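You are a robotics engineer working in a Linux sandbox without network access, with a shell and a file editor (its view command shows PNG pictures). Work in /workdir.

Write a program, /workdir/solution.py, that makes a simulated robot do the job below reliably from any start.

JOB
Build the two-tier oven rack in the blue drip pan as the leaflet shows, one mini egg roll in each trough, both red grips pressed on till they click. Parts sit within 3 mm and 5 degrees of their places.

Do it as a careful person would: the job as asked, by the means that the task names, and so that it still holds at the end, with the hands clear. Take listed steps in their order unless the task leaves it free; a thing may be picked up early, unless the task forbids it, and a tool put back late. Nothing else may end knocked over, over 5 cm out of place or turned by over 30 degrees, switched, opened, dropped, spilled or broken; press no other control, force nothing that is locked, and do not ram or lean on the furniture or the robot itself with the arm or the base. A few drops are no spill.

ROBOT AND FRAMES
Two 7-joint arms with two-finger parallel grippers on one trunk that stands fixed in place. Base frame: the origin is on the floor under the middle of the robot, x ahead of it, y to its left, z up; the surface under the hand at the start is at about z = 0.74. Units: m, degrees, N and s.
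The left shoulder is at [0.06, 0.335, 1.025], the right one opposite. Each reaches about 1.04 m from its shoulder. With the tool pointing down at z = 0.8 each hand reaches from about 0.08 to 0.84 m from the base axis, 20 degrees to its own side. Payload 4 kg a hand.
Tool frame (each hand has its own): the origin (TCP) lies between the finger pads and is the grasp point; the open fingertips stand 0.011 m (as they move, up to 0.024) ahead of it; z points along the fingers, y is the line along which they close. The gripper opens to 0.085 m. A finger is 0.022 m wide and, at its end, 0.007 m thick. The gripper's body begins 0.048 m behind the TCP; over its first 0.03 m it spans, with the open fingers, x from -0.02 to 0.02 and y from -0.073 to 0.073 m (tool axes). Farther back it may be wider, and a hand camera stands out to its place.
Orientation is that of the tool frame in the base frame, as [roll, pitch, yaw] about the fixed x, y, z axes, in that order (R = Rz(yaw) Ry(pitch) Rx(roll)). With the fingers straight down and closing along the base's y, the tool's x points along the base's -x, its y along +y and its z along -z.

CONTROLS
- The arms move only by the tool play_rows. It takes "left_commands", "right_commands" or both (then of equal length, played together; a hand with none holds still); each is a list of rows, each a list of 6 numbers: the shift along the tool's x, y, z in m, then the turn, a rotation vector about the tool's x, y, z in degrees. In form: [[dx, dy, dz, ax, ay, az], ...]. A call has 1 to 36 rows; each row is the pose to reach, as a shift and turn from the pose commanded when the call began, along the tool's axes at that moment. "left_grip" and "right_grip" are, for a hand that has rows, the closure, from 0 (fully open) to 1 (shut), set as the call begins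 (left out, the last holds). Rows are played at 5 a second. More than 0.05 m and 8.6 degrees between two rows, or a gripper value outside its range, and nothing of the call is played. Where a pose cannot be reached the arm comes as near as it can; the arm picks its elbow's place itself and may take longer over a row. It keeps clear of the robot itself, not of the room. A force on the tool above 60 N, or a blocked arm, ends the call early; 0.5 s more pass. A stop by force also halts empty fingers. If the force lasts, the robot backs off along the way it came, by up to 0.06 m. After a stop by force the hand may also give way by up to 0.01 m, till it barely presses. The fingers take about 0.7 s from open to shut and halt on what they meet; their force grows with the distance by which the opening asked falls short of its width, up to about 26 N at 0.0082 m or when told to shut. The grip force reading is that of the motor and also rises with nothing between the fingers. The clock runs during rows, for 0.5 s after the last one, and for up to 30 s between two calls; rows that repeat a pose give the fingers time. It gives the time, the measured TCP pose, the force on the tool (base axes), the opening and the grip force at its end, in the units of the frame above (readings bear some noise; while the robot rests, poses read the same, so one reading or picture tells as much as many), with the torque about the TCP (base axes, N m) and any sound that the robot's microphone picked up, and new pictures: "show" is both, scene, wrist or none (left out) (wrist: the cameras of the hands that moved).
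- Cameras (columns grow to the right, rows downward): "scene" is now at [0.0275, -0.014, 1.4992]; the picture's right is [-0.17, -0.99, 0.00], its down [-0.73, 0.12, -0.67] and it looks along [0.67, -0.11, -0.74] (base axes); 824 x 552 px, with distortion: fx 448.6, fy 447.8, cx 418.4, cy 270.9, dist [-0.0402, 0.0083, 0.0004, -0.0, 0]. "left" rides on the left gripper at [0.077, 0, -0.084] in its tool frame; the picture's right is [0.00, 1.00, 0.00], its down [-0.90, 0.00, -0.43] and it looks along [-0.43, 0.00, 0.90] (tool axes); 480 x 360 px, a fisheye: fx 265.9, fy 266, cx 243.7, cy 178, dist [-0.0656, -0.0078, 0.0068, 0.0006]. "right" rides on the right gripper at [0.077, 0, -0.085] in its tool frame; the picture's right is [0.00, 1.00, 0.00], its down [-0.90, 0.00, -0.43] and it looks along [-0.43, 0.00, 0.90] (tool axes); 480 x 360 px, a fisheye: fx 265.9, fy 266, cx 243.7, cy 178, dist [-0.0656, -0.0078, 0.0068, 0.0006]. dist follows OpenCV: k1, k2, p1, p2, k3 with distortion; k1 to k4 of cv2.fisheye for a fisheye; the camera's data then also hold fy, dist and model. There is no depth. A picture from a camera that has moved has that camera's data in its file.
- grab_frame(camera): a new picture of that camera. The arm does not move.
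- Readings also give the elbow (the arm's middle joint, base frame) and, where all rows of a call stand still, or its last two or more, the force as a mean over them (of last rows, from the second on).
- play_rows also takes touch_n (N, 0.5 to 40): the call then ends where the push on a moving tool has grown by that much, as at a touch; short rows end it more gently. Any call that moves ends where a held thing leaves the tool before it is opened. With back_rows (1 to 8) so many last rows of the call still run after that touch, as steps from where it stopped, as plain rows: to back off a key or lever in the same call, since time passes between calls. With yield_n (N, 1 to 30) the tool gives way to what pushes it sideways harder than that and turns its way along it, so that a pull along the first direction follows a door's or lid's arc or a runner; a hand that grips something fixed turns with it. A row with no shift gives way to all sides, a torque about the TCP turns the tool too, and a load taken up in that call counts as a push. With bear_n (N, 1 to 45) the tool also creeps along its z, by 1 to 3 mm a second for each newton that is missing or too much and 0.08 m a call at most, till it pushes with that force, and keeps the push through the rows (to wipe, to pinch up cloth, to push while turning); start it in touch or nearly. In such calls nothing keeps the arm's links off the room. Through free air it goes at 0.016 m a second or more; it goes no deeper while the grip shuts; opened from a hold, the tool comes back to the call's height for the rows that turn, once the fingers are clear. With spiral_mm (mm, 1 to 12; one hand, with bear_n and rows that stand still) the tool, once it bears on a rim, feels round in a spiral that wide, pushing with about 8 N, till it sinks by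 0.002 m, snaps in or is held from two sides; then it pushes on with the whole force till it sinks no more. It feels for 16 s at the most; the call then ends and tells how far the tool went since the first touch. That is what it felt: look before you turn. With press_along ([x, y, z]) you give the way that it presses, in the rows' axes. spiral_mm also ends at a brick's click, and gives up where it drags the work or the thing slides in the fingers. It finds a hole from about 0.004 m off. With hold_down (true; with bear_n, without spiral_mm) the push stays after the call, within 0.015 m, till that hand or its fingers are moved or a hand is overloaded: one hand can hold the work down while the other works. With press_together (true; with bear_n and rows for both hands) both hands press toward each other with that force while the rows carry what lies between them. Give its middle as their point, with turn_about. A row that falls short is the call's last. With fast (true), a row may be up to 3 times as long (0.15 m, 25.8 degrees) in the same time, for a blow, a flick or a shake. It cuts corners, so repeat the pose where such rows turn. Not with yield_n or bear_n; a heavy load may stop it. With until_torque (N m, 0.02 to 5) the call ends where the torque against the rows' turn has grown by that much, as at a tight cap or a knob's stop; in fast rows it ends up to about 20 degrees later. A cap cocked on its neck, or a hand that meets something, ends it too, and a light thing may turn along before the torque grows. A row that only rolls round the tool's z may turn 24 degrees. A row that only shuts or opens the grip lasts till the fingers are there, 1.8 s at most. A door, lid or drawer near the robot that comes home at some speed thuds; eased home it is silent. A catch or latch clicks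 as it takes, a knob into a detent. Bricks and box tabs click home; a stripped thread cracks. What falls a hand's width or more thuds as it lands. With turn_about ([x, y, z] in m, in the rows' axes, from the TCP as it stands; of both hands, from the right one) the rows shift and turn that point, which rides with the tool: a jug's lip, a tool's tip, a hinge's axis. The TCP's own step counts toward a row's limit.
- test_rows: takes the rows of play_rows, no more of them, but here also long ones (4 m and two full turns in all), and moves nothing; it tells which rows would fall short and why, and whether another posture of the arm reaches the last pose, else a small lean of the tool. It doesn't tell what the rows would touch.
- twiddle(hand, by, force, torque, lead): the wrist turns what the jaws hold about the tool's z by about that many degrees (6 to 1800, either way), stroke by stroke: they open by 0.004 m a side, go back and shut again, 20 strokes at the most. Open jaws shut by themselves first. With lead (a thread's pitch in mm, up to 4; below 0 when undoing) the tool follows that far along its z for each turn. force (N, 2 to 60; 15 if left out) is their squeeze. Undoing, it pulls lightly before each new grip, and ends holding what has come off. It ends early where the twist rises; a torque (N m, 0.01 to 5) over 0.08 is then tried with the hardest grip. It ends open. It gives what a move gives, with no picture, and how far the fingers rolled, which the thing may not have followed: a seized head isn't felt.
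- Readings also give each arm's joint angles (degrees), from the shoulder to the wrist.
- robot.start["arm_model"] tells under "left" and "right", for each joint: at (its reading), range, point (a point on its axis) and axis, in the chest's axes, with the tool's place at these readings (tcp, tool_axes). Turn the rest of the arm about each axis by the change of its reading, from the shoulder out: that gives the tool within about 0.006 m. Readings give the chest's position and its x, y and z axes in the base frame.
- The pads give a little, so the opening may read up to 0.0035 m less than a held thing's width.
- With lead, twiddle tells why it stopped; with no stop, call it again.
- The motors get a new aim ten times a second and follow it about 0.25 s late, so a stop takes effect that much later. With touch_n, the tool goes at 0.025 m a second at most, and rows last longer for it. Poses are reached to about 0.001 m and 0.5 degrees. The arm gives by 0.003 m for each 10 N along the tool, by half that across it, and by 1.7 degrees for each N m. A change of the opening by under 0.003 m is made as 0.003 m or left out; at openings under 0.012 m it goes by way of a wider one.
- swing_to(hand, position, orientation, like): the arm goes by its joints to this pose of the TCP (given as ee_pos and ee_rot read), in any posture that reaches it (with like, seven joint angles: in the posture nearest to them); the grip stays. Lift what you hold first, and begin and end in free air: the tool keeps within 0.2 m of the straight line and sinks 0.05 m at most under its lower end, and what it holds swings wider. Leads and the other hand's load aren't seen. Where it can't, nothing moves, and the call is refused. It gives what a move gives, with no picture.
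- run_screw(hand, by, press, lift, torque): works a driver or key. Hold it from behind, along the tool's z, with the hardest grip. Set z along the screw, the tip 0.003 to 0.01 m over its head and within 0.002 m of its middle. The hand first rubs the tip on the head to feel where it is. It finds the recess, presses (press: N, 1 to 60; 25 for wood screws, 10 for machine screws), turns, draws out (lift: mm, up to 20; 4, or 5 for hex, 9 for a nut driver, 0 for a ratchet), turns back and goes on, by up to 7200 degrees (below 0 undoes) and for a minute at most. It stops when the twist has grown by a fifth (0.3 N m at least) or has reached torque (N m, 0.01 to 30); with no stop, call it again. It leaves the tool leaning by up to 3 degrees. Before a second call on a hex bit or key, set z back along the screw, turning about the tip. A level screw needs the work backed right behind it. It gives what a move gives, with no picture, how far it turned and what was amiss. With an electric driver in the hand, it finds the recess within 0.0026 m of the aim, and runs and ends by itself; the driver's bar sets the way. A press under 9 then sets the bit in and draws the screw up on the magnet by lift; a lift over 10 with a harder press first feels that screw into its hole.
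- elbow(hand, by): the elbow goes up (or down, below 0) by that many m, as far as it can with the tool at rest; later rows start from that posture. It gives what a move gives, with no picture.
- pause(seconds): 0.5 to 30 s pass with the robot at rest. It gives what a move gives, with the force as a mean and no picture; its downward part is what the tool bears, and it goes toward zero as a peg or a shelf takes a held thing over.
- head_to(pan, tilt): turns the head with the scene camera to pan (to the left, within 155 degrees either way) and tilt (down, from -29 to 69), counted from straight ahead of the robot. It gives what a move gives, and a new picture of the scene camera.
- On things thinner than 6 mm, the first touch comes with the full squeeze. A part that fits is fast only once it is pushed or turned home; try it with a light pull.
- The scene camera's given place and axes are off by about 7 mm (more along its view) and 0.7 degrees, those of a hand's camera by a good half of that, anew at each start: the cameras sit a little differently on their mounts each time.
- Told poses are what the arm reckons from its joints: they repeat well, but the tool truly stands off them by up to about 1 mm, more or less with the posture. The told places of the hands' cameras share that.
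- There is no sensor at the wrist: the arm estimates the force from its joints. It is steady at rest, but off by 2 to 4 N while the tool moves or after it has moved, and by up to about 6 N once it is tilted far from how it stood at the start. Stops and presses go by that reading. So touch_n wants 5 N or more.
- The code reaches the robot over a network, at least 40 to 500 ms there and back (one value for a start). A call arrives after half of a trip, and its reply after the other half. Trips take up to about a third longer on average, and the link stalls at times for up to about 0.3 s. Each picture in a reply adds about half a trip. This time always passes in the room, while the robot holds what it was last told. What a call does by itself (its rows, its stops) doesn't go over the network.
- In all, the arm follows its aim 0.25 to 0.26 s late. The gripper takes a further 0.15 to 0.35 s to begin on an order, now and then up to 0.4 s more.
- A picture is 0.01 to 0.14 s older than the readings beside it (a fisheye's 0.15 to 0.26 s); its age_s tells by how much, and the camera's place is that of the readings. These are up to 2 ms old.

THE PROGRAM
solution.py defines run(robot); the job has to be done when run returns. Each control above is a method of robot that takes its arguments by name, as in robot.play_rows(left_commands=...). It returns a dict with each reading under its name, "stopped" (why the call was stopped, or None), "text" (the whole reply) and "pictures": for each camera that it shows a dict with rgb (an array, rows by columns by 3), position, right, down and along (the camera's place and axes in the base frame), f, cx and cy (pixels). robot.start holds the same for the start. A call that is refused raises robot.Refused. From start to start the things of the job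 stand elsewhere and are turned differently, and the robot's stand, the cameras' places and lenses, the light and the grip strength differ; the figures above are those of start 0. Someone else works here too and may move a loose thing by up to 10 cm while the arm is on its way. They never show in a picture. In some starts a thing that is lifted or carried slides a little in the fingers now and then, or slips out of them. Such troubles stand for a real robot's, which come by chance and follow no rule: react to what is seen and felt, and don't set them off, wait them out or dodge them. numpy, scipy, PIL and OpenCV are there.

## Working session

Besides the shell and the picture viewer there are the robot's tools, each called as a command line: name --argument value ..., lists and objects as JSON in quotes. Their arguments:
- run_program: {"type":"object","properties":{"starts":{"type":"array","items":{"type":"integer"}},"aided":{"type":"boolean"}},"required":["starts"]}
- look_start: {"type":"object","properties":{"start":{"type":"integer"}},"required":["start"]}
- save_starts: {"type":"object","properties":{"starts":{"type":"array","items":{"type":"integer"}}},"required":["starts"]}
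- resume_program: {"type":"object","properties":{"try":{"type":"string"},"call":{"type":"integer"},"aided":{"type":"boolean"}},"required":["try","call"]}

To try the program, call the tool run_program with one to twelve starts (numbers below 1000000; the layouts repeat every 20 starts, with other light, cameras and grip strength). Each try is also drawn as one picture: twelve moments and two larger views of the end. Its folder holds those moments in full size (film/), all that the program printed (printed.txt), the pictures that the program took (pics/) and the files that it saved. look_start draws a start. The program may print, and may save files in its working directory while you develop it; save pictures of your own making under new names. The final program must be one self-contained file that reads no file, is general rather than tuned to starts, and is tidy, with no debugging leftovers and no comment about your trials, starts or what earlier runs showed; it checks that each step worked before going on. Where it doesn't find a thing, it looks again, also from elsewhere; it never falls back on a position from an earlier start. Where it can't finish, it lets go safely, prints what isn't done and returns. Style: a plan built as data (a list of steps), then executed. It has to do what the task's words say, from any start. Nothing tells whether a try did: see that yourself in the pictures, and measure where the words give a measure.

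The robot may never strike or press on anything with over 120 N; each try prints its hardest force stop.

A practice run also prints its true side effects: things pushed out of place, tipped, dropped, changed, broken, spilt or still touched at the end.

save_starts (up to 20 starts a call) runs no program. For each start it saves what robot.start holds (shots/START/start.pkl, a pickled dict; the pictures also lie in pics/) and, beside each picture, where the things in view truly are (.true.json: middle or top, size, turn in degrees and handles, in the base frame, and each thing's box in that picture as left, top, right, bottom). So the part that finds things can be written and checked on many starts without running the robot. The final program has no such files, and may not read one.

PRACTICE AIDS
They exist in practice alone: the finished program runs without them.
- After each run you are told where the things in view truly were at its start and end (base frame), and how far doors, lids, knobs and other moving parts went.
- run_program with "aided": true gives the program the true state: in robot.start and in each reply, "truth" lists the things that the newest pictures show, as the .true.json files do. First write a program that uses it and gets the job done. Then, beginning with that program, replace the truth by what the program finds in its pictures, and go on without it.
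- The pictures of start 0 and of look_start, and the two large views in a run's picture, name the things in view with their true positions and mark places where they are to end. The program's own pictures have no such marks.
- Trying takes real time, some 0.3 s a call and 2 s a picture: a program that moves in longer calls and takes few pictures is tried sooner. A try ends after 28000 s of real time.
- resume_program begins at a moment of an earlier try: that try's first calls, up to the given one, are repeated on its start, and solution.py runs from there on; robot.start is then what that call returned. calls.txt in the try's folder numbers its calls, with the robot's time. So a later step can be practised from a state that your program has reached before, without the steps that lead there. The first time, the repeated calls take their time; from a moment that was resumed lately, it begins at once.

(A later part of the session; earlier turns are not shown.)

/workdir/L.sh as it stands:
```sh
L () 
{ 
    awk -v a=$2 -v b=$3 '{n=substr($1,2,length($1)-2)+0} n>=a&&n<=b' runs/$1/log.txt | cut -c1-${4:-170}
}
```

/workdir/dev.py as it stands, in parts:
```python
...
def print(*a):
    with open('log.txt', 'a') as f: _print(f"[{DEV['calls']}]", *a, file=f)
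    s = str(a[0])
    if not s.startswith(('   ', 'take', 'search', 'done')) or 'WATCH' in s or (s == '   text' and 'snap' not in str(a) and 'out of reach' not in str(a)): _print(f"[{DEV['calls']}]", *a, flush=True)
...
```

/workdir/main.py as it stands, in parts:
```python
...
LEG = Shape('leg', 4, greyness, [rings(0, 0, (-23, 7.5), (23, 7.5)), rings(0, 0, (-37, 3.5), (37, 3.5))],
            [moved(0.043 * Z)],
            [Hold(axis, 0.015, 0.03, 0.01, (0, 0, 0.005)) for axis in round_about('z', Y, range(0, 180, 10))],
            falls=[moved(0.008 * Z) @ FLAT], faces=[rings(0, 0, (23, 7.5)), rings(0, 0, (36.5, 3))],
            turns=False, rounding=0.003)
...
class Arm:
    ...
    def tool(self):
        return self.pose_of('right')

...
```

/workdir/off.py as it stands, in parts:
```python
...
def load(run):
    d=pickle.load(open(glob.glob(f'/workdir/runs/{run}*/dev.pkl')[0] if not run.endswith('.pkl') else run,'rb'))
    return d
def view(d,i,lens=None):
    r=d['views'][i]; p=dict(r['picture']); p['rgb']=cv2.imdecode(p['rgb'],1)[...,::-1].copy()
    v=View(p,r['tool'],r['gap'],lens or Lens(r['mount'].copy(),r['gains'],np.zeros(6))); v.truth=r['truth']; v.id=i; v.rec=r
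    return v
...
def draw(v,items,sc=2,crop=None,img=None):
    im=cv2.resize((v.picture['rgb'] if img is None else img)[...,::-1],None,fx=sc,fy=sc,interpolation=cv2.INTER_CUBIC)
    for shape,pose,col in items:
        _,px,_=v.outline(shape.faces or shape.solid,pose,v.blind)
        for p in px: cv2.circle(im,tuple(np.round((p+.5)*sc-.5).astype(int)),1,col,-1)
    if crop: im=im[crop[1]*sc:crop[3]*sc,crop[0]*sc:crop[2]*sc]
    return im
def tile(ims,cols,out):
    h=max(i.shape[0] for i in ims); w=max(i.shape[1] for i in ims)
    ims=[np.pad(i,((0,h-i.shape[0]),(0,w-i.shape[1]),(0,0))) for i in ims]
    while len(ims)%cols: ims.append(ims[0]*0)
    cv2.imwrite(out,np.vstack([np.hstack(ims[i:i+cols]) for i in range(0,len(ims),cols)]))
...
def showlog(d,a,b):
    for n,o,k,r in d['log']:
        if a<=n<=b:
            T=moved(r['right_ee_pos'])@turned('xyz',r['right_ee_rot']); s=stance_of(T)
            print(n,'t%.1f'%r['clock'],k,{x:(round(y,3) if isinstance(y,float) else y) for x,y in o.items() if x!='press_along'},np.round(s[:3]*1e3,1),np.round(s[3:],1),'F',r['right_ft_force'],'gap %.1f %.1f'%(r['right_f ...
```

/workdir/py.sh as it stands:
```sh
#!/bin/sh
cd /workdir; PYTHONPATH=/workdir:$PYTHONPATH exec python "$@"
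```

run_program --starts '[19,20,21,22,23,24,25,26]' --aided true

```text
start 19: the program ran to its end; ended at 868 s after 416 calls; force stops 0; side effects: none; picture: runs/038_start19/film.png
truly, at the start (base frame, m): blue drip pan middle [0.652, -0.171, 0.749], turned -85.0 degrees; black lower rack middle [0.619, -0.448, 0.763], turned -100.0 degrees; silver upper rack middle [0.843, -0.492, 0.762], turned 1.0 degrees; rack leg middle [0.528, -0.08, 0.783], turned -90.0 degrees; rack leg middle [0.528, -0.119, 0.783], turned -90.0 degrees; rack leg middle [0.528, -0.159, 0.783], turned -90.0 degrees; rack leg middle [0.527, -0.199, 0.783], turned -90.0 degrees; mini egg roll middle [0.523, 0.187, 0.757], turned -6.0 degrees; mini egg roll middle [0.517, 0.135, 0.757], turned -6.0 degrees; mini egg roll middle [0.511, 0.083, 0.757], turned -6.0 degrees; mini egg roll middle [0.505, 0.032, 0.757], turned -6.0 degrees; mini egg roll middle [0.642, 0.173, 0.757], turned -6.0 degrees; mini egg roll middle [0.636, 0.122, 0.757], turned -6.0 degrees; mini egg roll middle [0.63, 0.07, 0.757], turned -6.0 degrees; mini egg roll middle [0.625, 0.018, 0.757], turned -6.0 degrees; red grip middle [0.525, -0.278, 0.748], turned -143.0 degrees
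truly, at the end (base frame, m): blue drip pan middle [0.652, -0.171, 0.749], turned -85.0 degrees; black lower rack middle [0.652, -0.172, 0.767], turned -85.0 degrees; silver upper rack middle [0.653, -0.172, 0.838], turned 95.0 degrees; rack leg middle [0.719, -0.266, 0.793], turned -88.0 degrees; rack leg middle [0.701, -0.067, 0.793], turned -82.0 degrees; rack leg middle [0.586, -0.077, 0.793], turned -25.0 degrees; rack leg middle [0.604, -0.277, 0.793], turned -26.0 degrees; mini egg roll middle [0.659, -0.238, 0.769], turned -175.0 degrees; mini egg roll middle [0.658, -0.237, 0.841], turned -175.0 degrees; mini egg roll middle [0.651, -0.15, 0.841], turned 5.0 degrees; mini egg roll middle [0.655, -0.193, 0.841], turned -175.0 degrees; mini egg roll middle [0.648, -0.106, 0.769], turned -175.0 degrees; mini egg roll middle [0.65, -0.15, 0.769], turned -175.0 degrees; mini egg roll middle [0.655, -0.194, 0.769], turned -175.0 degrees; mini egg roll middle [0.647, -0.106, 0.841], turned -175.0 degrees; red grip middle [0.644, -0.072, 0.858], turned -85.0 degrees
[68] SLID egg roll (-0.7 1.5 2.8|1.5 t10) in tool [-1.04 -1.27 -2.82]
[109]    WATCH mini egg roll [0.547, 0.092, 0.758] -3.0 29
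[364] egg roll into the upper trough at -22 mm: the egg roll is not where it was
[415] VERDICT ok lower rack 1.0/1.0/0 egg roll 1.8/1.9/0 leg 1.1/1.7/0 upper rack 1.0/1.4/0 red grip 0.5/0.9/0
[415] cpu 45 views 124

start 20: the program ran to its end; ended at 700 s after 363 calls; force stops 0; side effects: none; picture: runs/038_start20/film.png
truly, at the start (base frame, m): blue drip pan middle [0.626, -0.146, 0.749], turned -76.0 degrees; black lower rack middle [0.457, -0.426, 0.763], turned -94.0 degrees; silver upper rack middle [0.653, -0.443, 0.762], turned -95.0 degrees; rack leg middle [0.479, -0.093, 0.783], turned -99.0 degrees; rack leg middle [0.473, -0.132, 0.783], turned -99.0 degrees; rack leg middle [0.466, -0.172, 0.783], turned -99.0 degrees; rack leg middle [0.459, -0.211, 0.783], turned -99.0 degrees; mini egg roll middle [0.518, 0.224, 0.757], turned 7.0 degrees; mini egg roll middle [0.524, 0.172, 0.757], turned 7.0 degrees; mini egg roll middle [0.53, 0.121, 0.757], turned 7.0 degrees; mini egg roll middle [0.536, 0.069, 0.757], turned 7.0 degrees; mini egg roll middle [0.637, 0.238, 0.757], turned 7.0 degrees; mini egg roll middle [0.643, 0.186, 0.757], turned 7.0 degrees; mini egg roll middle [0.649, 0.134, 0.757], turned 7.0 degrees; mini egg roll middle [0.655, 0.083, 0.757], turned 7.0 degrees; red grip middle [0.39, -0.178, 0.748], turned 45.0 degrees
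truly, at the end (base frame, m): blue drip pan middle [0.626, -0.146, 0.749], turned -76.0 degrees; black lower rack middle [0.626, -0.146, 0.767], turned -76.0 degrees; silver upper rack middle [0.626, -0.146, 0.838], turned -76.0 degrees; rack leg middle [0.706, -0.229, 0.793], turned -89.0 degrees; rack leg middle [0.659, -0.035, 0.793], turned -25.0 degrees; rack leg middle [0.546, -0.062, 0.793], turned 65.0 degrees; rack leg middle [0.594, -0.257, 0.793], turned -25.0 degrees; mini egg roll middle [0.611, -0.083, 0.841], turned 14.0 degrees; mini egg roll middle [0.642, -0.211, 0.841], turned 14.0 degrees; mini egg roll middle [0.621, -0.126, 0.841], turned 14.0 degrees; mini egg roll middle [0.632, -0.168, 0.841], turned 14.0 degrees; mini egg roll middle [0.612, -0.082, 0.769], turned 14.0 degrees; mini egg roll middle [0.622, -0.125, 0.769], turned 14.0 degrees; mini egg roll middle [0.633, -0.167, 0.769], turned 14.0 degrees; mini egg roll middle [0.641, -0.21, 0.769], turned 14.0 degrees; red grip middle [0.65, -0.243, 0.858], turned -76.0 degrees
[362] VERDICT ok lower rack 0.0/0.0/0 egg roll 2.0/2.0/0 leg 1.1/1.1/0 upper rack 0.0/0.0/0 red grip 0.2/0.2/0
[362] cpu 36 views 110

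start 21: the program ran to its end; ended at 976 s after 389 calls; force stops 0; side effects: none; picture: runs/038_start21/film.png
truly, at the start (base frame, m): blue drip pan middle [0.633, -0.178, 0.749], turned -99.0 degrees; black lower rack middle [0.463, -0.472, 0.763], turned -85.0 degrees; silver upper rack middle [0.702, -0.498, 0.762], turned -1.0 degrees; rack leg middle [0.482, -0.081, 0.783], turned -86.0 degrees; rack leg middle [0.485, -0.121, 0.783], turned -86.0 degrees; rack leg middle [0.487, -0.161, 0.783], turned -86.0 degrees; rack leg middle [0.49, -0.201, 0.783], turned -86.0 degrees; mini egg roll middle [0.446, 0.166, 0.757], turned -1.0 degrees; mini egg roll middle [0.445, 0.114, 0.757], turned -1.0 degrees; mini egg roll middle [0.445, 0.062, 0.757], turned -1.0 degrees; mini egg roll middle [0.444, 0.01, 0.757], turned -1.0 degrees; mini egg roll middle [0.566, 0.164, 0.757], turned -1.0 degrees; mini egg roll middle [0.565, 0.112, 0.757], turned -1.0 degrees; mini egg roll middle [0.565, 0.06, 0.757], turned -1.0 degrees; mini egg roll middle [0.564, 0.008, 0.757], turned -1.0 degrees; red grip middle [0.409, -0.196, 0.748], turned 124.0 degrees
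truly, at the end (base frame, m): blue drip pan middle [0.63, -0.176, 0.749], turned -100.0 degrees; black lower rack middle [0.63, -0.177, 0.767], turned -100.0 degrees; silver upper rack middle [0.63, -0.178, 0.838], turned 80.0 degrees; rack leg middle [0.67, -0.286, 0.793], turned 164.0 degrees; rack leg middle [0.704, -0.089, 0.793], turned -124.0 degrees; rack leg middle [0.59, -0.069, 0.793], turned 124.0 degrees; rack leg middle [0.556, -0.266, 0.793], turned -29.0 degrees; mini egg roll middle [0.618, -0.243, 0.769], turned -10.0 degrees; mini egg roll middle [0.618, -0.242, 0.841], turned -10.0 degrees; mini egg roll middle [0.633, -0.155, 0.841], turned -10.0 degrees; mini egg roll middle [0.626, -0.199, 0.841], turned -10.0 degrees; mini egg roll middle [0.641, -0.113, 0.769], turned -10.0 degrees; mini egg roll middle [0.633, -0.156, 0.769], turned -10.0 degrees; mini egg roll middle [0.625, -0.199, 0.769], turned -10.0 degrees; mini egg roll middle [0.641, -0.112, 0.841], turned -10.0 degrees; red grip middle [0.612, -0.276, 0.858], turned 80.0 degrees
[229]    text ['stopped in row 23 (right hand): the held thing left the tool; the commanded pose is now the measured one']
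[229] red grip on to the tab at -100 mm: stopped in row 23 (right hand): the held thing left the tool; the commanded pose is now the measured one
[230] red grip on to the tab at -100 mm: the red grip has slipped out of the hand
[388] VERDICT ok lower rack 1.0/1.0/0 egg roll 1.6/2.1/0 leg 0.8/1.7/0 upper rack 1.0/2.0/0 red grip 0.8/1.6/0
[388] cpu 47 views 121

start 22: the program ran to its end; ended at 744 s after 360 calls; force stops 0; side effects: none; picture: runs/038_start22/film.png
truly, at the start (base frame, m): blue drip pan middle [0.465, -0.221, 0.749], turned -90.0 degrees; black lower rack middle [0.295, -0.505, 0.763], turned -88.0 degrees; silver upper rack middle [0.483, -0.518, 0.762], turned 74.0 degrees; rack leg middle [0.335, -0.176, 0.783], turned -128.0 degrees; rack leg middle [0.311, -0.208, 0.783], turned -128.0 degrees; rack leg middle [0.287, -0.24, 0.783], turned -128.0 degrees; rack leg middle [0.262, -0.271, 0.783], turned -128.0 degrees; mini egg roll middle [0.344, 0.156, 0.757], turned 17.0 degrees; mini egg roll middle [0.359, 0.106, 0.757], turned 17.0 degrees; mini egg roll middle [0.374, 0.056, 0.757], turned 17.0 degrees; mini egg roll middle [0.389, 0.006, 0.757], turned 17.0 degrees; mini egg roll middle [0.459, 0.19, 0.757], turned 17.0 degrees; mini egg roll middle [0.474, 0.14, 0.757], turned 17.0 degrees; mini egg roll middle [0.489, 0.091, 0.757], turned 17.0 degrees; mini egg roll middle [0.504, 0.041, 0.757], turned 17.0 degrees; red grip middle [0.22, 0.092, 0.748], turned -91.0 degrees
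truly, at the end (base frame, m): blue drip pan middle [0.465, -0.221, 0.749], turned -90.0 degrees; black lower rack middle [0.466, -0.221, 0.767], turned -90.0 degrees; silver upper rack middle [0.466, -0.221, 0.838], turned 90.0 degrees; rack leg middle [0.524, -0.321, 0.793], turned -124.0 degrees; rack leg middle [0.524, -0.121, 0.793], turned -68.0 degrees; rack leg middle [0.408, -0.121, 0.793], turned -68.0 degrees; rack leg middle [0.408, -0.321, 0.793], turned -69.0 degrees; mini egg roll middle [0.466, -0.155, 0.841], turned 0.0 degrees; mini egg roll middle [0.466, -0.287, 0.841], turned 0.0 degrees; mini egg roll middle [0.466, -0.199, 0.841], turned 0.0 degrees; mini egg roll middle [0.466, -0.243, 0.841], turned 0.0 degrees; mini egg roll middle [0.466, -0.155, 0.769], turned 0.0 degrees; mini egg roll middle [0.466, -0.199, 0.769], turned 0.0 degrees; mini egg roll middle [0.465, -0.243, 0.769], turned 0.0 degrees; mini egg roll middle [0.465, -0.287, 0.769], turned 0.0 degrees; red grip middle [0.466, -0.121, 0.858], turned 90.0 degrees
[359] VERDICT ok lower rack 1.0/1.0/0 egg roll 1.0/1.0/0 leg 0.0/1.0/0 upper rack 0.0/1.0/0 red grip 0.0/1.0/0
[359] cpu 32 views 108

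start 23: the program ran to its end; ended at 852 s after 402 calls; force stops 0; side effects: none; picture: runs/038_start23/film.png
truly, at the start (base frame, m): blue drip pan middle [0.54, -0.193, 0.749], turned -94.0 degrees; black lower rack middle [0.354, -0.491, 0.763], turned 115.0 degrees; silver upper rack middle [0.545, -0.485, 0.762], turned -90.0 degrees; rack leg middle [0.374, -0.063, 0.783], turned -93.0 degrees; rack leg middle [0.372, -0.103, 0.783], turned -93.0 degrees; rack leg middle [0.37, -0.143, 0.783], turned -93.0 degrees; rack leg middle [0.367, -0.183, 0.783], turned -93.0 degrees; mini egg roll middle [0.383, 0.187, 0.757], turned -4.0 degrees; mini egg roll middle [0.379, 0.135, 0.757], turned -4.0 degrees; mini egg roll middle [0.376, 0.084, 0.757], turned -4.0 degrees; mini egg roll middle [0.372, 0.032, 0.757], turned -4.0 degrees; mini egg roll middle [0.503, 0.179, 0.757], turned -4.0 degrees; mini egg roll middle [0.499, 0.127, 0.757], turned -4.0 degrees; mini egg roll middle [0.495, 0.075, 0.757], turned -4.0 degrees; mini egg roll middle [0.492, 0.023, 0.757], turned -4.0 degrees; red grip middle [0.36, -0.269, 0.748], turned 63.0 degrees
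truly, at the end (base frame, m): blue drip pan middle [0.54, -0.193, 0.749], turned -94.0 degrees; black lower rack middle [0.541, -0.194, 0.767], turned 86.0 degrees; silver upper rack middle [0.541, -0.194, 0.838], turned -94.0 degrees; rack leg middle [0.592, -0.297, 0.793], turned -39.0 degrees; rack leg middle [0.606, -0.098, 0.793], turned -40.0 degrees; rack leg middle [0.49, -0.089, 0.793], turned -97.0 degrees; rack leg middle [0.476, -0.289, 0.793], turned -40.0 degrees; mini egg roll middle [0.538, -0.215, 0.769], turned 176.0 degrees; mini egg roll middle [0.544, -0.129, 0.841], turned 176.0 degrees; mini egg roll middle [0.542, -0.173, 0.841], turned 176.0 degrees; mini egg roll middle [0.539, -0.216, 0.841], turned 176.0 degrees; mini egg roll middle [0.546, -0.127, 0.769], turned 176.0 degrees; mini egg roll middle [0.543, -0.171, 0.769], turned 176.0 degrees; mini egg roll middle [0.536, -0.259, 0.769], turned -4.0 degrees; mini egg roll middle [0.537, -0.26, 0.841], turned 176.0 degrees; red grip middle [0.548, -0.094, 0.858], turned -94.0 degrees
[231]    text ['stopped in row 13 (right hand): the held thing left the tool; the commanded pose is now the measured one']
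[231] red grip on to the tab at -100 mm: stopped in row 13 (right hand): the held thing left the tool; the commanded pose is now the measured one
[232] red grip on to the tab at -100 mm: the red grip has slipped out of the hand
[401] VERDICT ok lower rack 1.4/1.4/0 egg roll 1.8/2.0/0 leg 1.2/1.4/0 upper rack 0.0/1.4/0 red grip 0.2/1.3/0
[401] cpu 60 views 120

start 24: the program ran to its end; ended at 987 s after 452 calls; force stops 0; side effects: none; picture: runs/038_start24/film.png
truly, at the start (base frame, m): blue drip pan middle [0.676, -0.161, 0.749], turned -91.0 degrees; black lower rack middle [0.438, -0.49, 0.763], turned 65.0 degrees; silver upper rack middle [0.693, -0.463, 0.762], turned 78.0 degrees; rack leg middle [0.545, -0.019, 0.783], turned -108.0 degrees; rack leg middle [0.533, -0.057, 0.783], turned -108.0 degrees; rack leg middle [0.52, -0.095, 0.783], turned -108.0 degrees; rack leg middle [0.508, -0.133, 0.783], turned -108.0 degrees; mini egg roll middle [0.512, 0.221, 0.757], turned 5.0 degrees; mini egg roll middle [0.517, 0.169, 0.757], turned 5.0 degrees; mini egg roll middle [0.522, 0.118, 0.757], turned 5.0 degrees; mini egg roll middle [0.526, 0.066, 0.757], turned 5.0 degrees; mini egg roll middle [0.632, 0.232, 0.757], turned 5.0 degrees; mini egg roll middle [0.636, 0.18, 0.757], turned 5.0 degrees; mini egg roll middle [0.641, 0.129, 0.757], turned 5.0 degrees; mini egg roll middle [0.646, 0.077, 0.757], turned 5.0 degrees; red grip middle [0.549, -0.217, 0.748], turned -57.0 degrees
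truly, at the end (base frame, m): blue drip pan middle [0.676, -0.161, 0.749], turned -91.0 degrees; black lower rack middle [0.676, -0.16, 0.767], turned 89.0 degrees; silver upper rack middle [0.676, -0.16, 0.838], turned -91.0 degrees; rack leg middle [0.732, -0.261, 0.793], turned -47.0 degrees; rack leg middle [0.735, -0.061, 0.793], turned -108.0 degrees; rack leg middle [0.619, -0.059, 0.793], turned 102.0 degrees; rack leg middle [0.616, -0.259, 0.793], turned 42.0 degrees; mini egg roll middle [0.666, -0.181, 0.769], turned -1.0 degrees; mini egg roll middle [0.675, -0.095, 0.841], turned -1.0 degrees; mini egg roll middle [0.675, -0.227, 0.841], turned -1.0 degrees; mini egg roll middle [0.676, -0.139, 0.841], turned -1.0 degrees; mini egg roll middle [0.678, -0.094, 0.769], turned -1.0 degrees; mini egg roll middle [0.676, -0.137, 0.769], turned -1.0 degrees; mini egg roll middle [0.675, -0.183, 0.841], turned 179.0 degrees; mini egg roll middle [0.667, -0.225, 0.769], turned -1.0 degrees; red grip middle [0.677, -0.06, 0.858], turned -91.0 degrees
[93]    WATCH mini egg roll [0.602, 0.184, 0.758] -68.0 96
[93] egg roll into the lower trough at 22 mm: the egg roll has moved
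[213]    text ['stopped in row 11 (right hand): the held thing left the tool; the commanded pose is now the measured one']
[213] upper rack on to the legs: stopped in row 11 (right hand): the held thing left the tool; the commanded pose is now the measured one
[214] SLID upper rack (-9.4 83.1 93.2|8.3 t14) in tool [ 82.7  -13.14 -93.08]
[214] upper rack on to the legs: the upper rack has slipped out of the hand
[239]    text ['stopped in row 6 (right hand): the held thing left the tool; the commanded pose is now the measured one']
[239] upper rack on to the legs: stopped in row 6 (right hand): the held thing left the tool; the commanded pose is now the measured one
[240] SLID upper rack (-6.8 73.2 94.2|-0.6 t11) in tool [ 97.23 -23.45 -65.37]
[240] upper rack on to the legs: the upper rack has slipped out of the hand
[400] egg roll into the upper trough at 22 mm: the egg roll is not where it was
[432] egg roll into the upper trough at 22 mm: the egg roll sits 1.9 mm off its place, or askew
[451] VERDICT CHECK lower rack 1.0/1.0/0 egg roll 9.7/9.8/0 leg 0.8/1.3/0 upper rack 0.0/1.0/0 red grip 0.7/1.3/0
[451] cpu 64 views 147

start 25: the program ran to its end; ended at 1062 s after 478 calls; force stops 0; side effects: none; picture: runs/038_start25/film.png
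truly, at the start (base frame, m): blue drip pan middle [0.653, -0.139, 0.749], turned -86.0 degrees; black lower rack middle [0.445, -0.403, 0.763], turned -95.0 degrees; silver upper rack middle [0.625, -0.39, 0.762], turned -93.0 degrees; rack leg middle [0.522, -0.02, 0.783], turned -119.0 degrees; rack leg middle [0.502, -0.054, 0.783], turned -119.0 degrees; rack leg middle [0.483, -0.089, 0.783], turned -119.0 degrees; rack leg middle [0.463, -0.124, 0.783], turned -119.0 degrees; mini egg roll middle [0.504, 0.233, 0.757], turned 8.0 degrees; mini egg roll middle [0.511, 0.182, 0.757], turned 8.0 degrees; mini egg roll middle [0.518, 0.13, 0.757], turned 8.0 degrees; mini egg roll middle [0.525, 0.079, 0.757], turned 8.0 degrees; mini egg roll middle [0.623, 0.249, 0.757], turned 8.0 degrees; mini egg roll middle [0.63, 0.198, 0.757], turned 8.0 degrees; mini egg roll middle [0.637, 0.146, 0.757], turned 8.0 degrees; mini egg roll middle [0.644, 0.095, 0.757], turned 8.0 degrees; red grip middle [0.365, -0.007, 0.748], turned -173.0 degrees
truly, at the end (base frame, m): blue drip pan middle [0.653, -0.139, 0.749], turned -86.0 degrees; black lower rack middle [0.653, -0.14, 0.767], turned -86.0 degrees; silver upper rack middle [0.654, -0.14, 0.838], turned -86.0 degrees; rack leg middle [0.719, -0.235, 0.793], turned -110.0 degrees; rack leg middle [0.704, -0.036, 0.793], turned -163.0 degrees; rack leg middle [0.588, -0.045, 0.793], turned -55.0 degrees; rack leg middle [0.603, -0.244, 0.793], turned -56.0 degrees; mini egg roll middle [0.649, -0.075, 0.841], turned 4.0 degrees; mini egg roll middle [0.658, -0.206, 0.841], turned 4.0 degrees; mini egg roll middle [0.652, -0.119, 0.841], turned 4.0 degrees; mini egg roll middle [0.655, -0.163, 0.841], turned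 4.0 degrees; mini egg roll middle [0.648, -0.075, 0.769], turned 4.0 degrees; mini egg roll middle [0.652, -0.118, 0.769], turned 4.0 degrees; mini egg roll middle [0.656, -0.162, 0.769], turned 4.0 degrees; mini egg roll middle [0.659, -0.206, 0.769], turned 4.0 degrees; red grip middle [0.646, -0.04, 0.858], turned -86.0 degrees
[73] egg roll into the lower trough at -66 mm: the egg roll sits 2.1 mm off its place, or askew
[176] leg into the socket at -100, 58 mm: the leg is not where it was
[356]    text ['stopped in row 7 (right hand): the held thing left the tool; the commanded pose is now the measured one']
[356] red grip on to the tab at 100 mm: stopped in row 7 (right hand): the held thing left the tool; the commanded pose is now the measured one
[357] red grip on to the tab at 100 mm: the red grip has slipped out of the hand
[438]    WATCH mini egg roll [0.544, 0.127, 0.758] 69.0 163
[438] egg roll into the upper trough at 22 mm: the egg roll has moved
[443] egg roll into the upper trough at 22 mm: the egg roll is not where it was
[477] VERDICT ok lower rack 1.0/1.0/0 egg roll 1.5/2.1/0 leg 1.4/1.7/0 upper rack 1.0/1.4/0 red grip 1.1/0.8/0
[477] cpu 89 views 160

start 26: the program ran to its end; ended at 1091 s after 408 calls; force stops 0; side effects: none; picture: runs/038_start26/film.png
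truly, at the start (base frame, m): blue drip pan middle [0.687, -0.332, 0.749], turned 87.0 degrees; black lower rack middle [0.516, -0.549, 0.763], turned -85.0 degrees; silver upper rack middle [0.8, -0.602, 0.762], turned 16.0 degrees; rack leg middle [0.477, -0.197, 0.783], turned -78.0 degrees; rack leg middle [0.486, -0.237, 0.783], turned -78.0 degrees; rack leg middle [0.494, -0.276, 0.783], turned -78.0 degrees; rack leg middle [0.503, -0.315, 0.783], turned -78.0 degrees; mini egg roll middle [0.593, 0.094, 0.757], turned -22.0 degrees; mini egg roll middle [0.574, 0.046, 0.757], turned -22.0 degrees; mini egg roll middle [0.555, -0.002, 0.757], turned -22.0 degrees; mini egg roll middle [0.536, -0.051, 0.757], turned -22.0 degrees; mini egg roll middle [0.705, 0.05, 0.757], turned -22.0 degrees; mini egg roll middle [0.685, 0.002, 0.757], turned -22.0 degrees; mini egg roll middle [0.666, -0.047, 0.757], turned -22.0 degrees; mini egg roll middle [0.647, -0.095, 0.757], turned -22.0 degrees; red grip middle [0.537, -0.391, 0.748], turned -47.0 degrees
truly, at the end (base frame, m): blue drip pan middle [0.67, -0.322, 0.749], turned 88.0 degrees; black lower rack middle [0.675, -0.331, 0.775], turned -89.0 degrees; silver upper rack middle [0.8, -0.602, 0.762], turned 16.0 degrees; rack leg middle [0.735, -0.162, 0.75], turned -148.0 degrees; rack leg middle [0.616, -0.23, 0.793], turned -13.0 degrees; rack leg middle [0.732, -0.229, 0.793], turned -175.0 degrees; rack leg middle [0.734, -0.428, 0.807], turned -13.0 degrees; mini egg roll middle [0.673, -0.354, 0.778], turned -179.0 degrees; mini egg roll middle [0.578, 0.04, 0.758], turned -21.0 degrees; mini egg roll middle [0.56, -0.009, 0.758], turned -21.0 degrees; mini egg roll middle [0.542, -0.057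, 0.758], turned -21.0 degrees; mini egg roll middle [0.676, -0.266, 0.772], turned -179.0 degrees; mini egg roll middle [0.675, -0.31, 0.775], turned -179.0 degrees; mini egg roll middle [0.673, -0.398, 0.781], turned -179.0 degrees; mini egg roll middle [0.654, -0.1, 0.758], turned -21.0 degrees; red grip middle [0.537, -0.391, 0.748], turned -47.0 degrees
 sank and bears again, or is held from two sides; the commanded pose is now the measured one']
[205] SLID leg (-0.3 0.9 7.6|0.0 t1) in tool [ 0.8  -0.77 -7.6 ]
[209]    text ['the right tool went since the first touch: [0.0016, 0.0069, -0.0003]']
[211] SLID leg (0.3 0.7 7.4|0.0 t1) in tool [ 1.3  -0.77 -7.29]
[215]    text ['the right tool went since the first touch: [-0.0069, -0.0054, -0.0142]', 'stopped in row 3 (right hand): it sank and bears again, or is held from two sides; the commanded pose is now the measured one']
[217] SLID leg (-0.2 0.6 6.4|0.0 t3) in tool [ 0.81 -0.53 -6.38]
[221]    text ['the right tool went since the first touch: [-0.0069, 0.0001, -0.0139]', 'stopped in row 3 (right hand): it sank and bears again, or is held from two sides; the commanded pose is now the measured one']
[223]    WATCH rack leg [0.724, -0.21, 0.783] -38.0 2
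[226] leg into the socket at -100, 58 mm: the leg sits 10.8 mm off its place, or askew
[274] leg into the socket at 100, -58 mm: the leg is not where it was
[304]    WATCH blue drip pan [0.67, -0.322, 0.749] 88.0 0
[304]    WATCH black lower rack [0.675, -0.331, 0.775] -89.0 4
[304]    WATCH mini egg roll [0.673, -0.354, 0.778] -179.0 2
[304]    WATCH mini egg roll [0.676, -0.266, 0.772] -179.0 15
[304]    WATCH mini egg roll [0.675, -0.31, 0.775] -179.0 7
[304]    WATCH mini egg roll [0.673, -0.398, 0.781] -179.0 7
[304] SLID leg (-105.7 8.5 31.2|0.0 t4) in tool [ 18.98 105.3  -27.54]
[304] leg into the socket at 100, -58 mm: the leg has slipped out of the hand
[329] leg into the socket at 100, -58 mm: the fingers did not close on the leg
[336] leg into the socket at 100, -58 mm: the fingers did not close on the leg
[362] leg into the socket at 100, -58 mm: the fingers did not close on the leg
[370] leg into the socket at 100, -58 mm: the fingers did not close on the leg
[397] leg into the socket at 100, -58 mm: the fingers did not close on the leg
[405] leg into the socket at 100, -58 mm: the fingers did not close on the leg
[407] not done: leg into the socket at 100, -58 mm; check the lower tier; upper rack on to the legs; red grip on to the tab at -100 mm; red grip on to the tab at 100 mm; egg roll into the upper trough at -66 mm; egg roll into the upper trough at 66 mm; egg roll into the upper trough at -22 mm; egg roll into the upper trough at 22 mm; check the upper tier
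[407] VERDICT CHECK lower rack 13.0/13.0/3 egg roll 266.6/69.8/75 leg 115.5/126.5/0 upper rack 310.0/317.9/75
[407] cpu 79 views 136
```

```bash
cd /workdir; source L.sh; L 038_start26 160 228 150 | grep -v "drip pan" | head -70; grep -h "SLID" runs/03[06-8]*/log.txt | grep -v "egg roll" | cut -c1-110 | awk '{print}' | head -30
```

```text
[161]    fit lower rack  0.89/1 moved 1.8 0.2 (-0.1 0.8 0.0|-0.0 t0)
[163]    fit lower rack  0.89/1 moved 3.0 1.2 (-0.6 0.7 0.0|-0.7 t0)
[163]    centred leg calls 4 lift -0.1 true [-1.  0.] 0.0 F [0.0, -0.9, 5.5] [2.2, 0.3, 3.4]
[166]    fit lower rack  0.90/1 moved 2.1 0.1 (-0.5 0.5 0.0|-0.6 t0)
[166]    fit leg  0.64/1 moved 0.6 0.0 (0.2 0.7 0.0|0.0 t0)
[166] done: leg into the socket at 100, 58 mm
[166] take leg cost 0.2 [   0.48   -0.19    0.8    -8.66   -5.   -240.  ] -> [   0.75   -0.23    0.81   -4.01   -9.16 -203.64]
[168]    fit leg  0.87/1 moved 0.5 0.0 (0.3 0.2 0.0|0.0 t0)
[170]    fit leg  0.77/1 moved 0.5 0.0 (0.1 -0.3 0.0|0.0 t0)
[170]    unmoved True
[173]    took gap 14.8 F 33.9 [21.8, 32.5, -4.2, 106.9, 18.5, 41.4, -99.3]
[175] SLID leg (-0.6 0.5 11.9|0.0 t1) in tool [  1.29  -0.16 -11.85]
[175]    load leg (-0.6 0.5 11.9|0.0 t1) gap 14.8 F 34.6
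[175]    fit lower rack  0.75/1 moved 0.4 0.9 (-1.1 2.3 0.0|-0.3 t0)
[178]    lowered short 11.7 [0.7, -0.7, 2.3] [4.3, 59.1, -15.6, 54.0, 21.8, 61.0, -44.3]
[179]    text ['the right tool went since the first touch: [0.001, 0.0064, -0.0011]']
[181] SLID leg (-0.3 0.1 10.7|0.0 t1) in tool [  1.56   0.01 -10.59]
[181]    load leg (-0.3 0.1 10.7|0.0 t1) gap 14.8 F 33.8
[181]    fit lower rack  0.85/1 moved 2.2 1.8 (-1.1 1.1 -0.0|-0.3 t0)
[184]    lowered short 10.4 [1.8, -1.5, 1.5] [5.4, 59.1, -14.0, 54.1, 20.1, 60.6, -42.1]
[185]    text ['the right tool went since the first touch: [-0.0055, 0.0041, -0.001]']
[187] SLID leg (-0.6 0.9 9.2|0.0 t6) in tool [ 0.69 -0.54 -9.22]
[187]    load leg (-0.6 0.9 9.2|0.0 t6) gap 14.8 F 34.5
[187]    fit lower rack  0.81/1 moved 1.4 0.2 (-1.0 0.9 -0.0|-0.2 t0)
[190]    lowered short 22.1 [0.1, 0.7, 1.6] [5.7, 57.5, -12.8, 55.1, 18.3, 60.5, -40.1]
[191]    text ['the right tool went since the first touch: [-0.005, 0.0002, -0.0134]', 'stopped in row 3 (right hand): it sank and bears again, or is 
[193] SLID leg (-1.1 0.3 8.5|0.0 t7) in tool [ 0.48 -0.12 -8.6 ]
[193]    load leg (-1.1 0.3 8.5|0.0 t7) gap 14.8 F 33.5
[193]    fit lower rack  0.86/1 moved 1.5 0.1 (-0.7 0.7 -0.0|-0.4 t0)
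[196]    lowered short 8.5 [0.4, -1.0, 2.2] [6.5, 58.4, -11.3, 55.5, 17.4, 59.2, -39.9]
[197]    text ['the right tool went since the first touch: [-0.0071, 0.0009, -0.0009]']
[199]    WATCH mini egg roll [0.678, -0.258, 0.769] -178.0 11
[199] SLID leg (-0.4 0.3 7.8|0.0 t0) in tool [ 0.88 -0.14 -7.77]
[199]    load leg (-0.4 0.3 7.8|0.0 t0) gap 14.8 F 33.9
[199]    fit lower rack  0.64/1 moved 3.1 0.2 (2.3 -1.8 -0.0|-2.6 t0)
[202]    lowered short 21.6 [0.7, -1.2, 1.4] [7.1, 57.2, -9.7, 55.4, 15.6, 60.1, -39.5]
[203]    text ['the right tool went since the first touch: [0.0022, -0.001, -0.014]', 'stopped in row 3 (right hand): it sank and bears again, or is h
[205] SLID leg (-0.3 0.9 7.6|0.0 t1) in tool [ 0.8  -0.77 -7.6 ]
[205]    load leg (-0.3 0.9 7.6|0.0 t1) gap 14.8 F 34.1
[205]    fit lower rack  0.74/1 moved 3.1 1.6 (1.4 0.1 -0.0|-1.1 t0)
[208]    lowered short 7.7 [-0.5, -0.7, 2.6] [7.6, 57.2, -9.1, 57.8, 15.2, 57.6, -38.5]
[209]    text ['the right tool went since the first touch: [0.0016, 0.0069, -0.0003]']
[211] SLID leg (0.3 0.7 7.4|0.0 t1) in tool [ 1.3  -0.77 -7.29]
[211]    load leg (0.3 0.7 7.4|0.0 t1) gap 14.8 F 33.8
[211]    fit lower rack  0.80/1 moved 0.9 0.3 (-0.5 -5.0 -0.0|-0.7 t0)
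[214]    lowered short 21.1 [0.4, 0.7, 2.0] [8.0, 56.4, -7.9, 56.9, 13.7, 58.7, -37.0]
[215]    text ['the right tool went since the first touch: [-0.0069, -0.0054, -0.0142]', 'stopped in row 3 (right hand): it sank and bears again, or i
[217] SLID leg (-0.2 0.6 6.4|0.0 t3) in tool [ 0.81 -0.53 -6.38]
[217]    load leg (-0.2 0.6 6.4|0.0 t3) gap 14.8 F 33.5
[217]    fit lower rack  0.67/1 moved 3.8 0.0 (-2.8 3.0 -0.0|2.2 t0)
[220]    lowered short 8.5 [-0.9, -0.5, 3.2] [9.4, 56.2, -7.1, 59.7, 13.1, 56.1, -36.4]
[221]    text ['the right tool went since the first touch: [-0.0069, 0.0001, -0.0139]', 'stopped in row 3 (right hand): it sank and bears again, or is
[223]    WATCH rack leg [0.724, -0.21, 0.783] -38.0 2
[223]    fit lower rack  0.58/1 moved 0.8 1.2 (-2.1 6.9 -0.0|1.3 t0)
[223]    centred leg calls 2 lift 1.8 true [ 0. -2.] 0.0 F [-0.1, -0.9, 1.6] [-0.6, -0.1, 0.0]
[226]    fit lower rack  0.69/1 moved 3.1 2.3 (-0.9 4.0 -0.0|0.3 t0)
[226]    fit leg  0.87/1 moved 3.8 0.0 (3.2 0.0 12.0|0.0 t0)
[226] leg into the socket at -100, 58 mm: the leg sits 10.8 mm off its place, or askew
[226] take leg cost 0.7 [   0.5    -0.28    0.8     4.33    2.5  -240.  ] -> [  0.74  -0.21   0.81  -2.4   -4.39 -28.7 ]
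[228]    fit leg  0.95/1 moved 1.1 0.0 (-0.2 0.2 0.0|0.0 t0)
[195] SLID upper rack (-8.5 43.4 115.6|-1.7 t0) in tool [  42.52  -10.72 -115.73]
[63] SLID lower rack (-0.6 -0.3 24.0|-0.3 t0) in tool [ -0.48  -0.57 -24.  ]
[199] SLID leg (-0.7 -0.0 4.1|0.0 t1) in tool [-0.27  0.59 -4.1 ]
[236] SLID upper rack (11.6 -0.6 179.9|0.6 t0) in tool [ -11.28   -0.15 -179.92]
[282] SLID red grip (0.3 -0.3 6.8|89.5 t0) in tool [ 0.33  0.33 -6.8 ]
[215] SLID leg (-0.5 -0.5 4.6|0.0 t1) in tool [ 0.55  0.42 -4.61]
[214] SLID upper rack (-9.4 83.1 93.2|8.3 t14) in tool [ 82.7  -13.14 -93.08]
[240] SLID upper rack (-6.8 73.2 94.2|-0.6 t11) in tool [ 97.23 -23.45 -65.37]
[175] SLID leg (-0.6 0.5 11.9|0.0 t1) in tool [  1.29  -0.16 -11.85]
[181] SLID leg (-0.3 0.1 10.7|0.0 t1) in tool [  1.56   0.01 -10.59]
[187] SLID leg (-0.6 0.9 9.2|0.0 t6) in tool [ 0.69 -0.54 -9.22]
[193] SLID leg (-1.1 0.3 8.5|0.0 t7) in tool [ 0.48 -0.12 -8.6 ]
[199] SLID leg (-0.4 0.3 7.8|0.0 t0) in tool [ 0.88 -0.14 -7.77]
[205] SLID leg (-0.3 0.9 7.6|0.0 t1) in tool [ 0.8  -0.77 -7.6 ]
[211] SLID leg (0.3 0.7 7.4|0.0 t1) in tool [ 1.3  -0.77 -7.29]
[217] SLID leg (-0.2 0.6 6.4|0.0 t3) in tool [ 0.81 -0.53 -6.38]
[304] SLID leg (-105.7 8.5 31.2|0.0 t4) in tool [ 18.98 105.3  -27.54]
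```

```bash
cd /workdir; source L.sh; L 038_start24 205 262 150 | grep -v "drip pan" | head -50; cat > tmp/a.py <<'EOF'
from off import *
d=load('038_start24'); showlog(d,212,214); showlog(d,238,240)
for i in (206,214,216,240,242,262):
    v=d['views'].get(i)
    if v: print(i,[(t['name'][:12],t['centre'],t['yaw'],t['tilt']) for t in v['truth'] if ('roll' in t['name'] and t['centre'][1]<-.05) or 'upper' in t['name']])
d=load('038_start26')
ids=[i for i,v in d['views'].items() if any(n=='leg' and h for n,p,b,h in v['parts'])]; print(ids)
ims=[]
for i in ids[:9]:
    v=view(d,i); ims.append(draw(v,[(LEG,v.tool@v.rec['in_hand'],(0,0,255))],2,(130,110,360,360)))
tile(ims,3,'tmp/v.png')
EOF
./py.sh tmp/a.py | cut -c1-330
```

```text
[205]    fit lower rack  0.90/1 moved 0.5 0.2 (0.1 -0.3 0.0|0.2 t0)
[205]    fit leg  0.82/1 moved 1.0 0.0 (0.7 0.6 0.0|0.0 t0)
[205] done: check the lower tier
[205] take upper rack cost 0.0 [   0.69   -0.46    0.77   -0.      0.   -101.67] -> [  0.68  -0.16   0.84  -0.     0.   -90.8 ]
[207]    fit upper rack  0.99/1 moved 0.3 0.0 (-0.4 -0.3 0.0|0.3 t0)
[209]    fit upper rack  0.85/1 moved 0.3 0.0 (-0.5 -0.0 0.0|0.4 t0)
[209]    unmoved True
[212]    took gap 54.1 F 41.3 [-31.9, 72.3, -63.4, 53.9, 59.6, 80.4, 63.4]
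[213]    text ['stopped in row 11 (right hand): the held thing left the tool; the commanded pose is now the measured one']
[213] upper rack on to the legs: stopped in row 11 (right hand): the held thing left the tool; the commanded pose is now the measured one
[214] SLID upper rack (-9.4 83.1 93.2|8.3 t14) in tool [ 82.7  -13.14 -93.08]
[214]    load upper rack (-9.4 83.1 93.2|8.3 t14) gap 0.0 F 33.6
[214] upper rack on to the legs: the upper rack has slipped out of the hand
[222] search upper rack 1 missing 0 cpu 33
[231] take upper rack cost 2.8 [   0.69   -0.31    0.79   21.99    8.61 -102.28] -> [  0.68  -0.16   0.84  15.62  -0.22 -90.8 ]
[233]    fit upper rack  0.96/1 moved 0.4 0.0 (-0.1 -0.2 0.0|0.0 t14)
[235]    fit upper rack  0.86/1 moved 0.4 0.1 (-0.4 -0.5 0.0|-0.0 t14)
[235]    unmoved True
[238]    took gap 54.1 F 41.9 [-22.3, 74.0, -56.6, 40.7, 30.9, 87.1, 69.0]
[239]    text ['stopped in row 6 (right hand): the held thing left the tool; the commanded pose is now the measured one']
[239] upper rack on to the legs: stopped in row 6 (right hand): the held thing left the tool; the commanded pose is now the measured one
[240] SLID upper rack (-6.8 73.2 94.2|-0.6 t11) in tool [ 97.23 -23.45 -65.37]
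[240]    load upper rack (-6.8 73.2 94.2|-0.6 t11) gap 0.0 F 34.0
[240] upper rack on to the legs: the upper rack has slipped out of the hand
[248] search upper rack 1 missing 0 cpu 44
[256] take upper rack cost 0.1 [  0.69  -0.31   0.79   5.14   1.4  -95.13] -> [   0.68   -0.16    0.84    5.78   -0.08 -270.8 ]
[258]    fit upper rack  0.93/1 moved 0.7 0.1 (0.1 0.1 -0.1|-0.5 t11)
[260]    fit upper rack  0.83/1 moved 0.1 0.0 (0.2 0.2 -0.1|-0.5 t11)
[260]    unmoved True
212 t429.8 7 {} [ 693.5 -462.7  802.2] [   0.1   -0.  -101.4] F [-1.0, -1.1, -2.0] gap 54.1 41.3 
213 t432.7 15 {} [ 679.6 -225.5  882.7] [  0.1  -0.1 -92.7] F [0.1, 0.7, -1.1] gap 0.0 6.9 stopped in row 11 (right hand): the held
214 t433.6 1 {'show': 'wrist'} [ 679.6 -225.7  882.8] [  0.1  -0.1 -92.7] F [0.7, 0.6, -0.7] gap 0.0 33.6 
238 t505.0 7 {} [ 689.6 -311.4  825. ] [  21.9    8.8 -102.1] F [-0.3, 1.1, -2.8] gap 54.1 41.9 
239 t506.9 10 {} [ 682.6 -235.7  883.9] [ 18.5   4.2 -96.2] F [-1.0, 0.9, -0.2] gap 0.0 6.4 stopped in row 6 (right hand): the held 
240 t507.8 1 {'show': 'wrist'} [ 682.6 -236.2  883.7] [ 18.5   4.2 -96.3] F [-1.2, 0.3, -0.5] gap 0.0 34.0 
214 [('silver upper', [0.689, -0.309, 0.784], 79.0, 14), ('mini egg rol', [0.671, -0.182, 0.769], -1.0, 11), ('mini egg rol', [0.678, -0.095, 0.769], -1.0, 12), ('mini egg rol', [0.676, -0.138, 0.769], -1.0, 11), ('mini egg rol', [0.672, -0.226, 0.769], -1.0, 12)]
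216 [('silver upper', [0.689, -0.309, 0.784], 79.0, 14), ('mini egg rol', [0.671, -0.182, 0.769], -1.0, 11), ('mini egg rol', [0.678, -0.095, 0.769], -1.0, 12), ('mini egg rol', [0.676, -0.138, 0.769], -1.0, 11), ('mini egg rol', [0.672, -0.226, 0.769], -1.0, 12)]
240 [('silver upper', [0.689, -0.307, 0.784], 85.0, 11), ('mini egg rol', [0.665, -0.181, 0.769], -1.0, 12), ('mini egg rol', [0.678, -0.094, 0.769], -1.0, 12), ('mini egg rol', [0.676, -0.137, 0.769], -1.0, 12), ('mini egg rol', [0.667, -0.225, 0.769], -1.0, 12)]
242 [('silver upper', [0.689, -0.307, 0.784], 85.0, 11), ('mini egg rol', [0.665, -0.181, 0.769], -1.0, 12), ('mini egg rol', [0.678, -0.094, 0.769], -1.0, 12), ('mini egg rol', [0.676, -0.137, 0.769], -1.0, 12), ('mini egg rol', [0.667, -0.225, 0.769], -1.0, 12)]
[157, 175, 181, 187, 193, 199, 205, 211, 217, 237, 259, 304]
```

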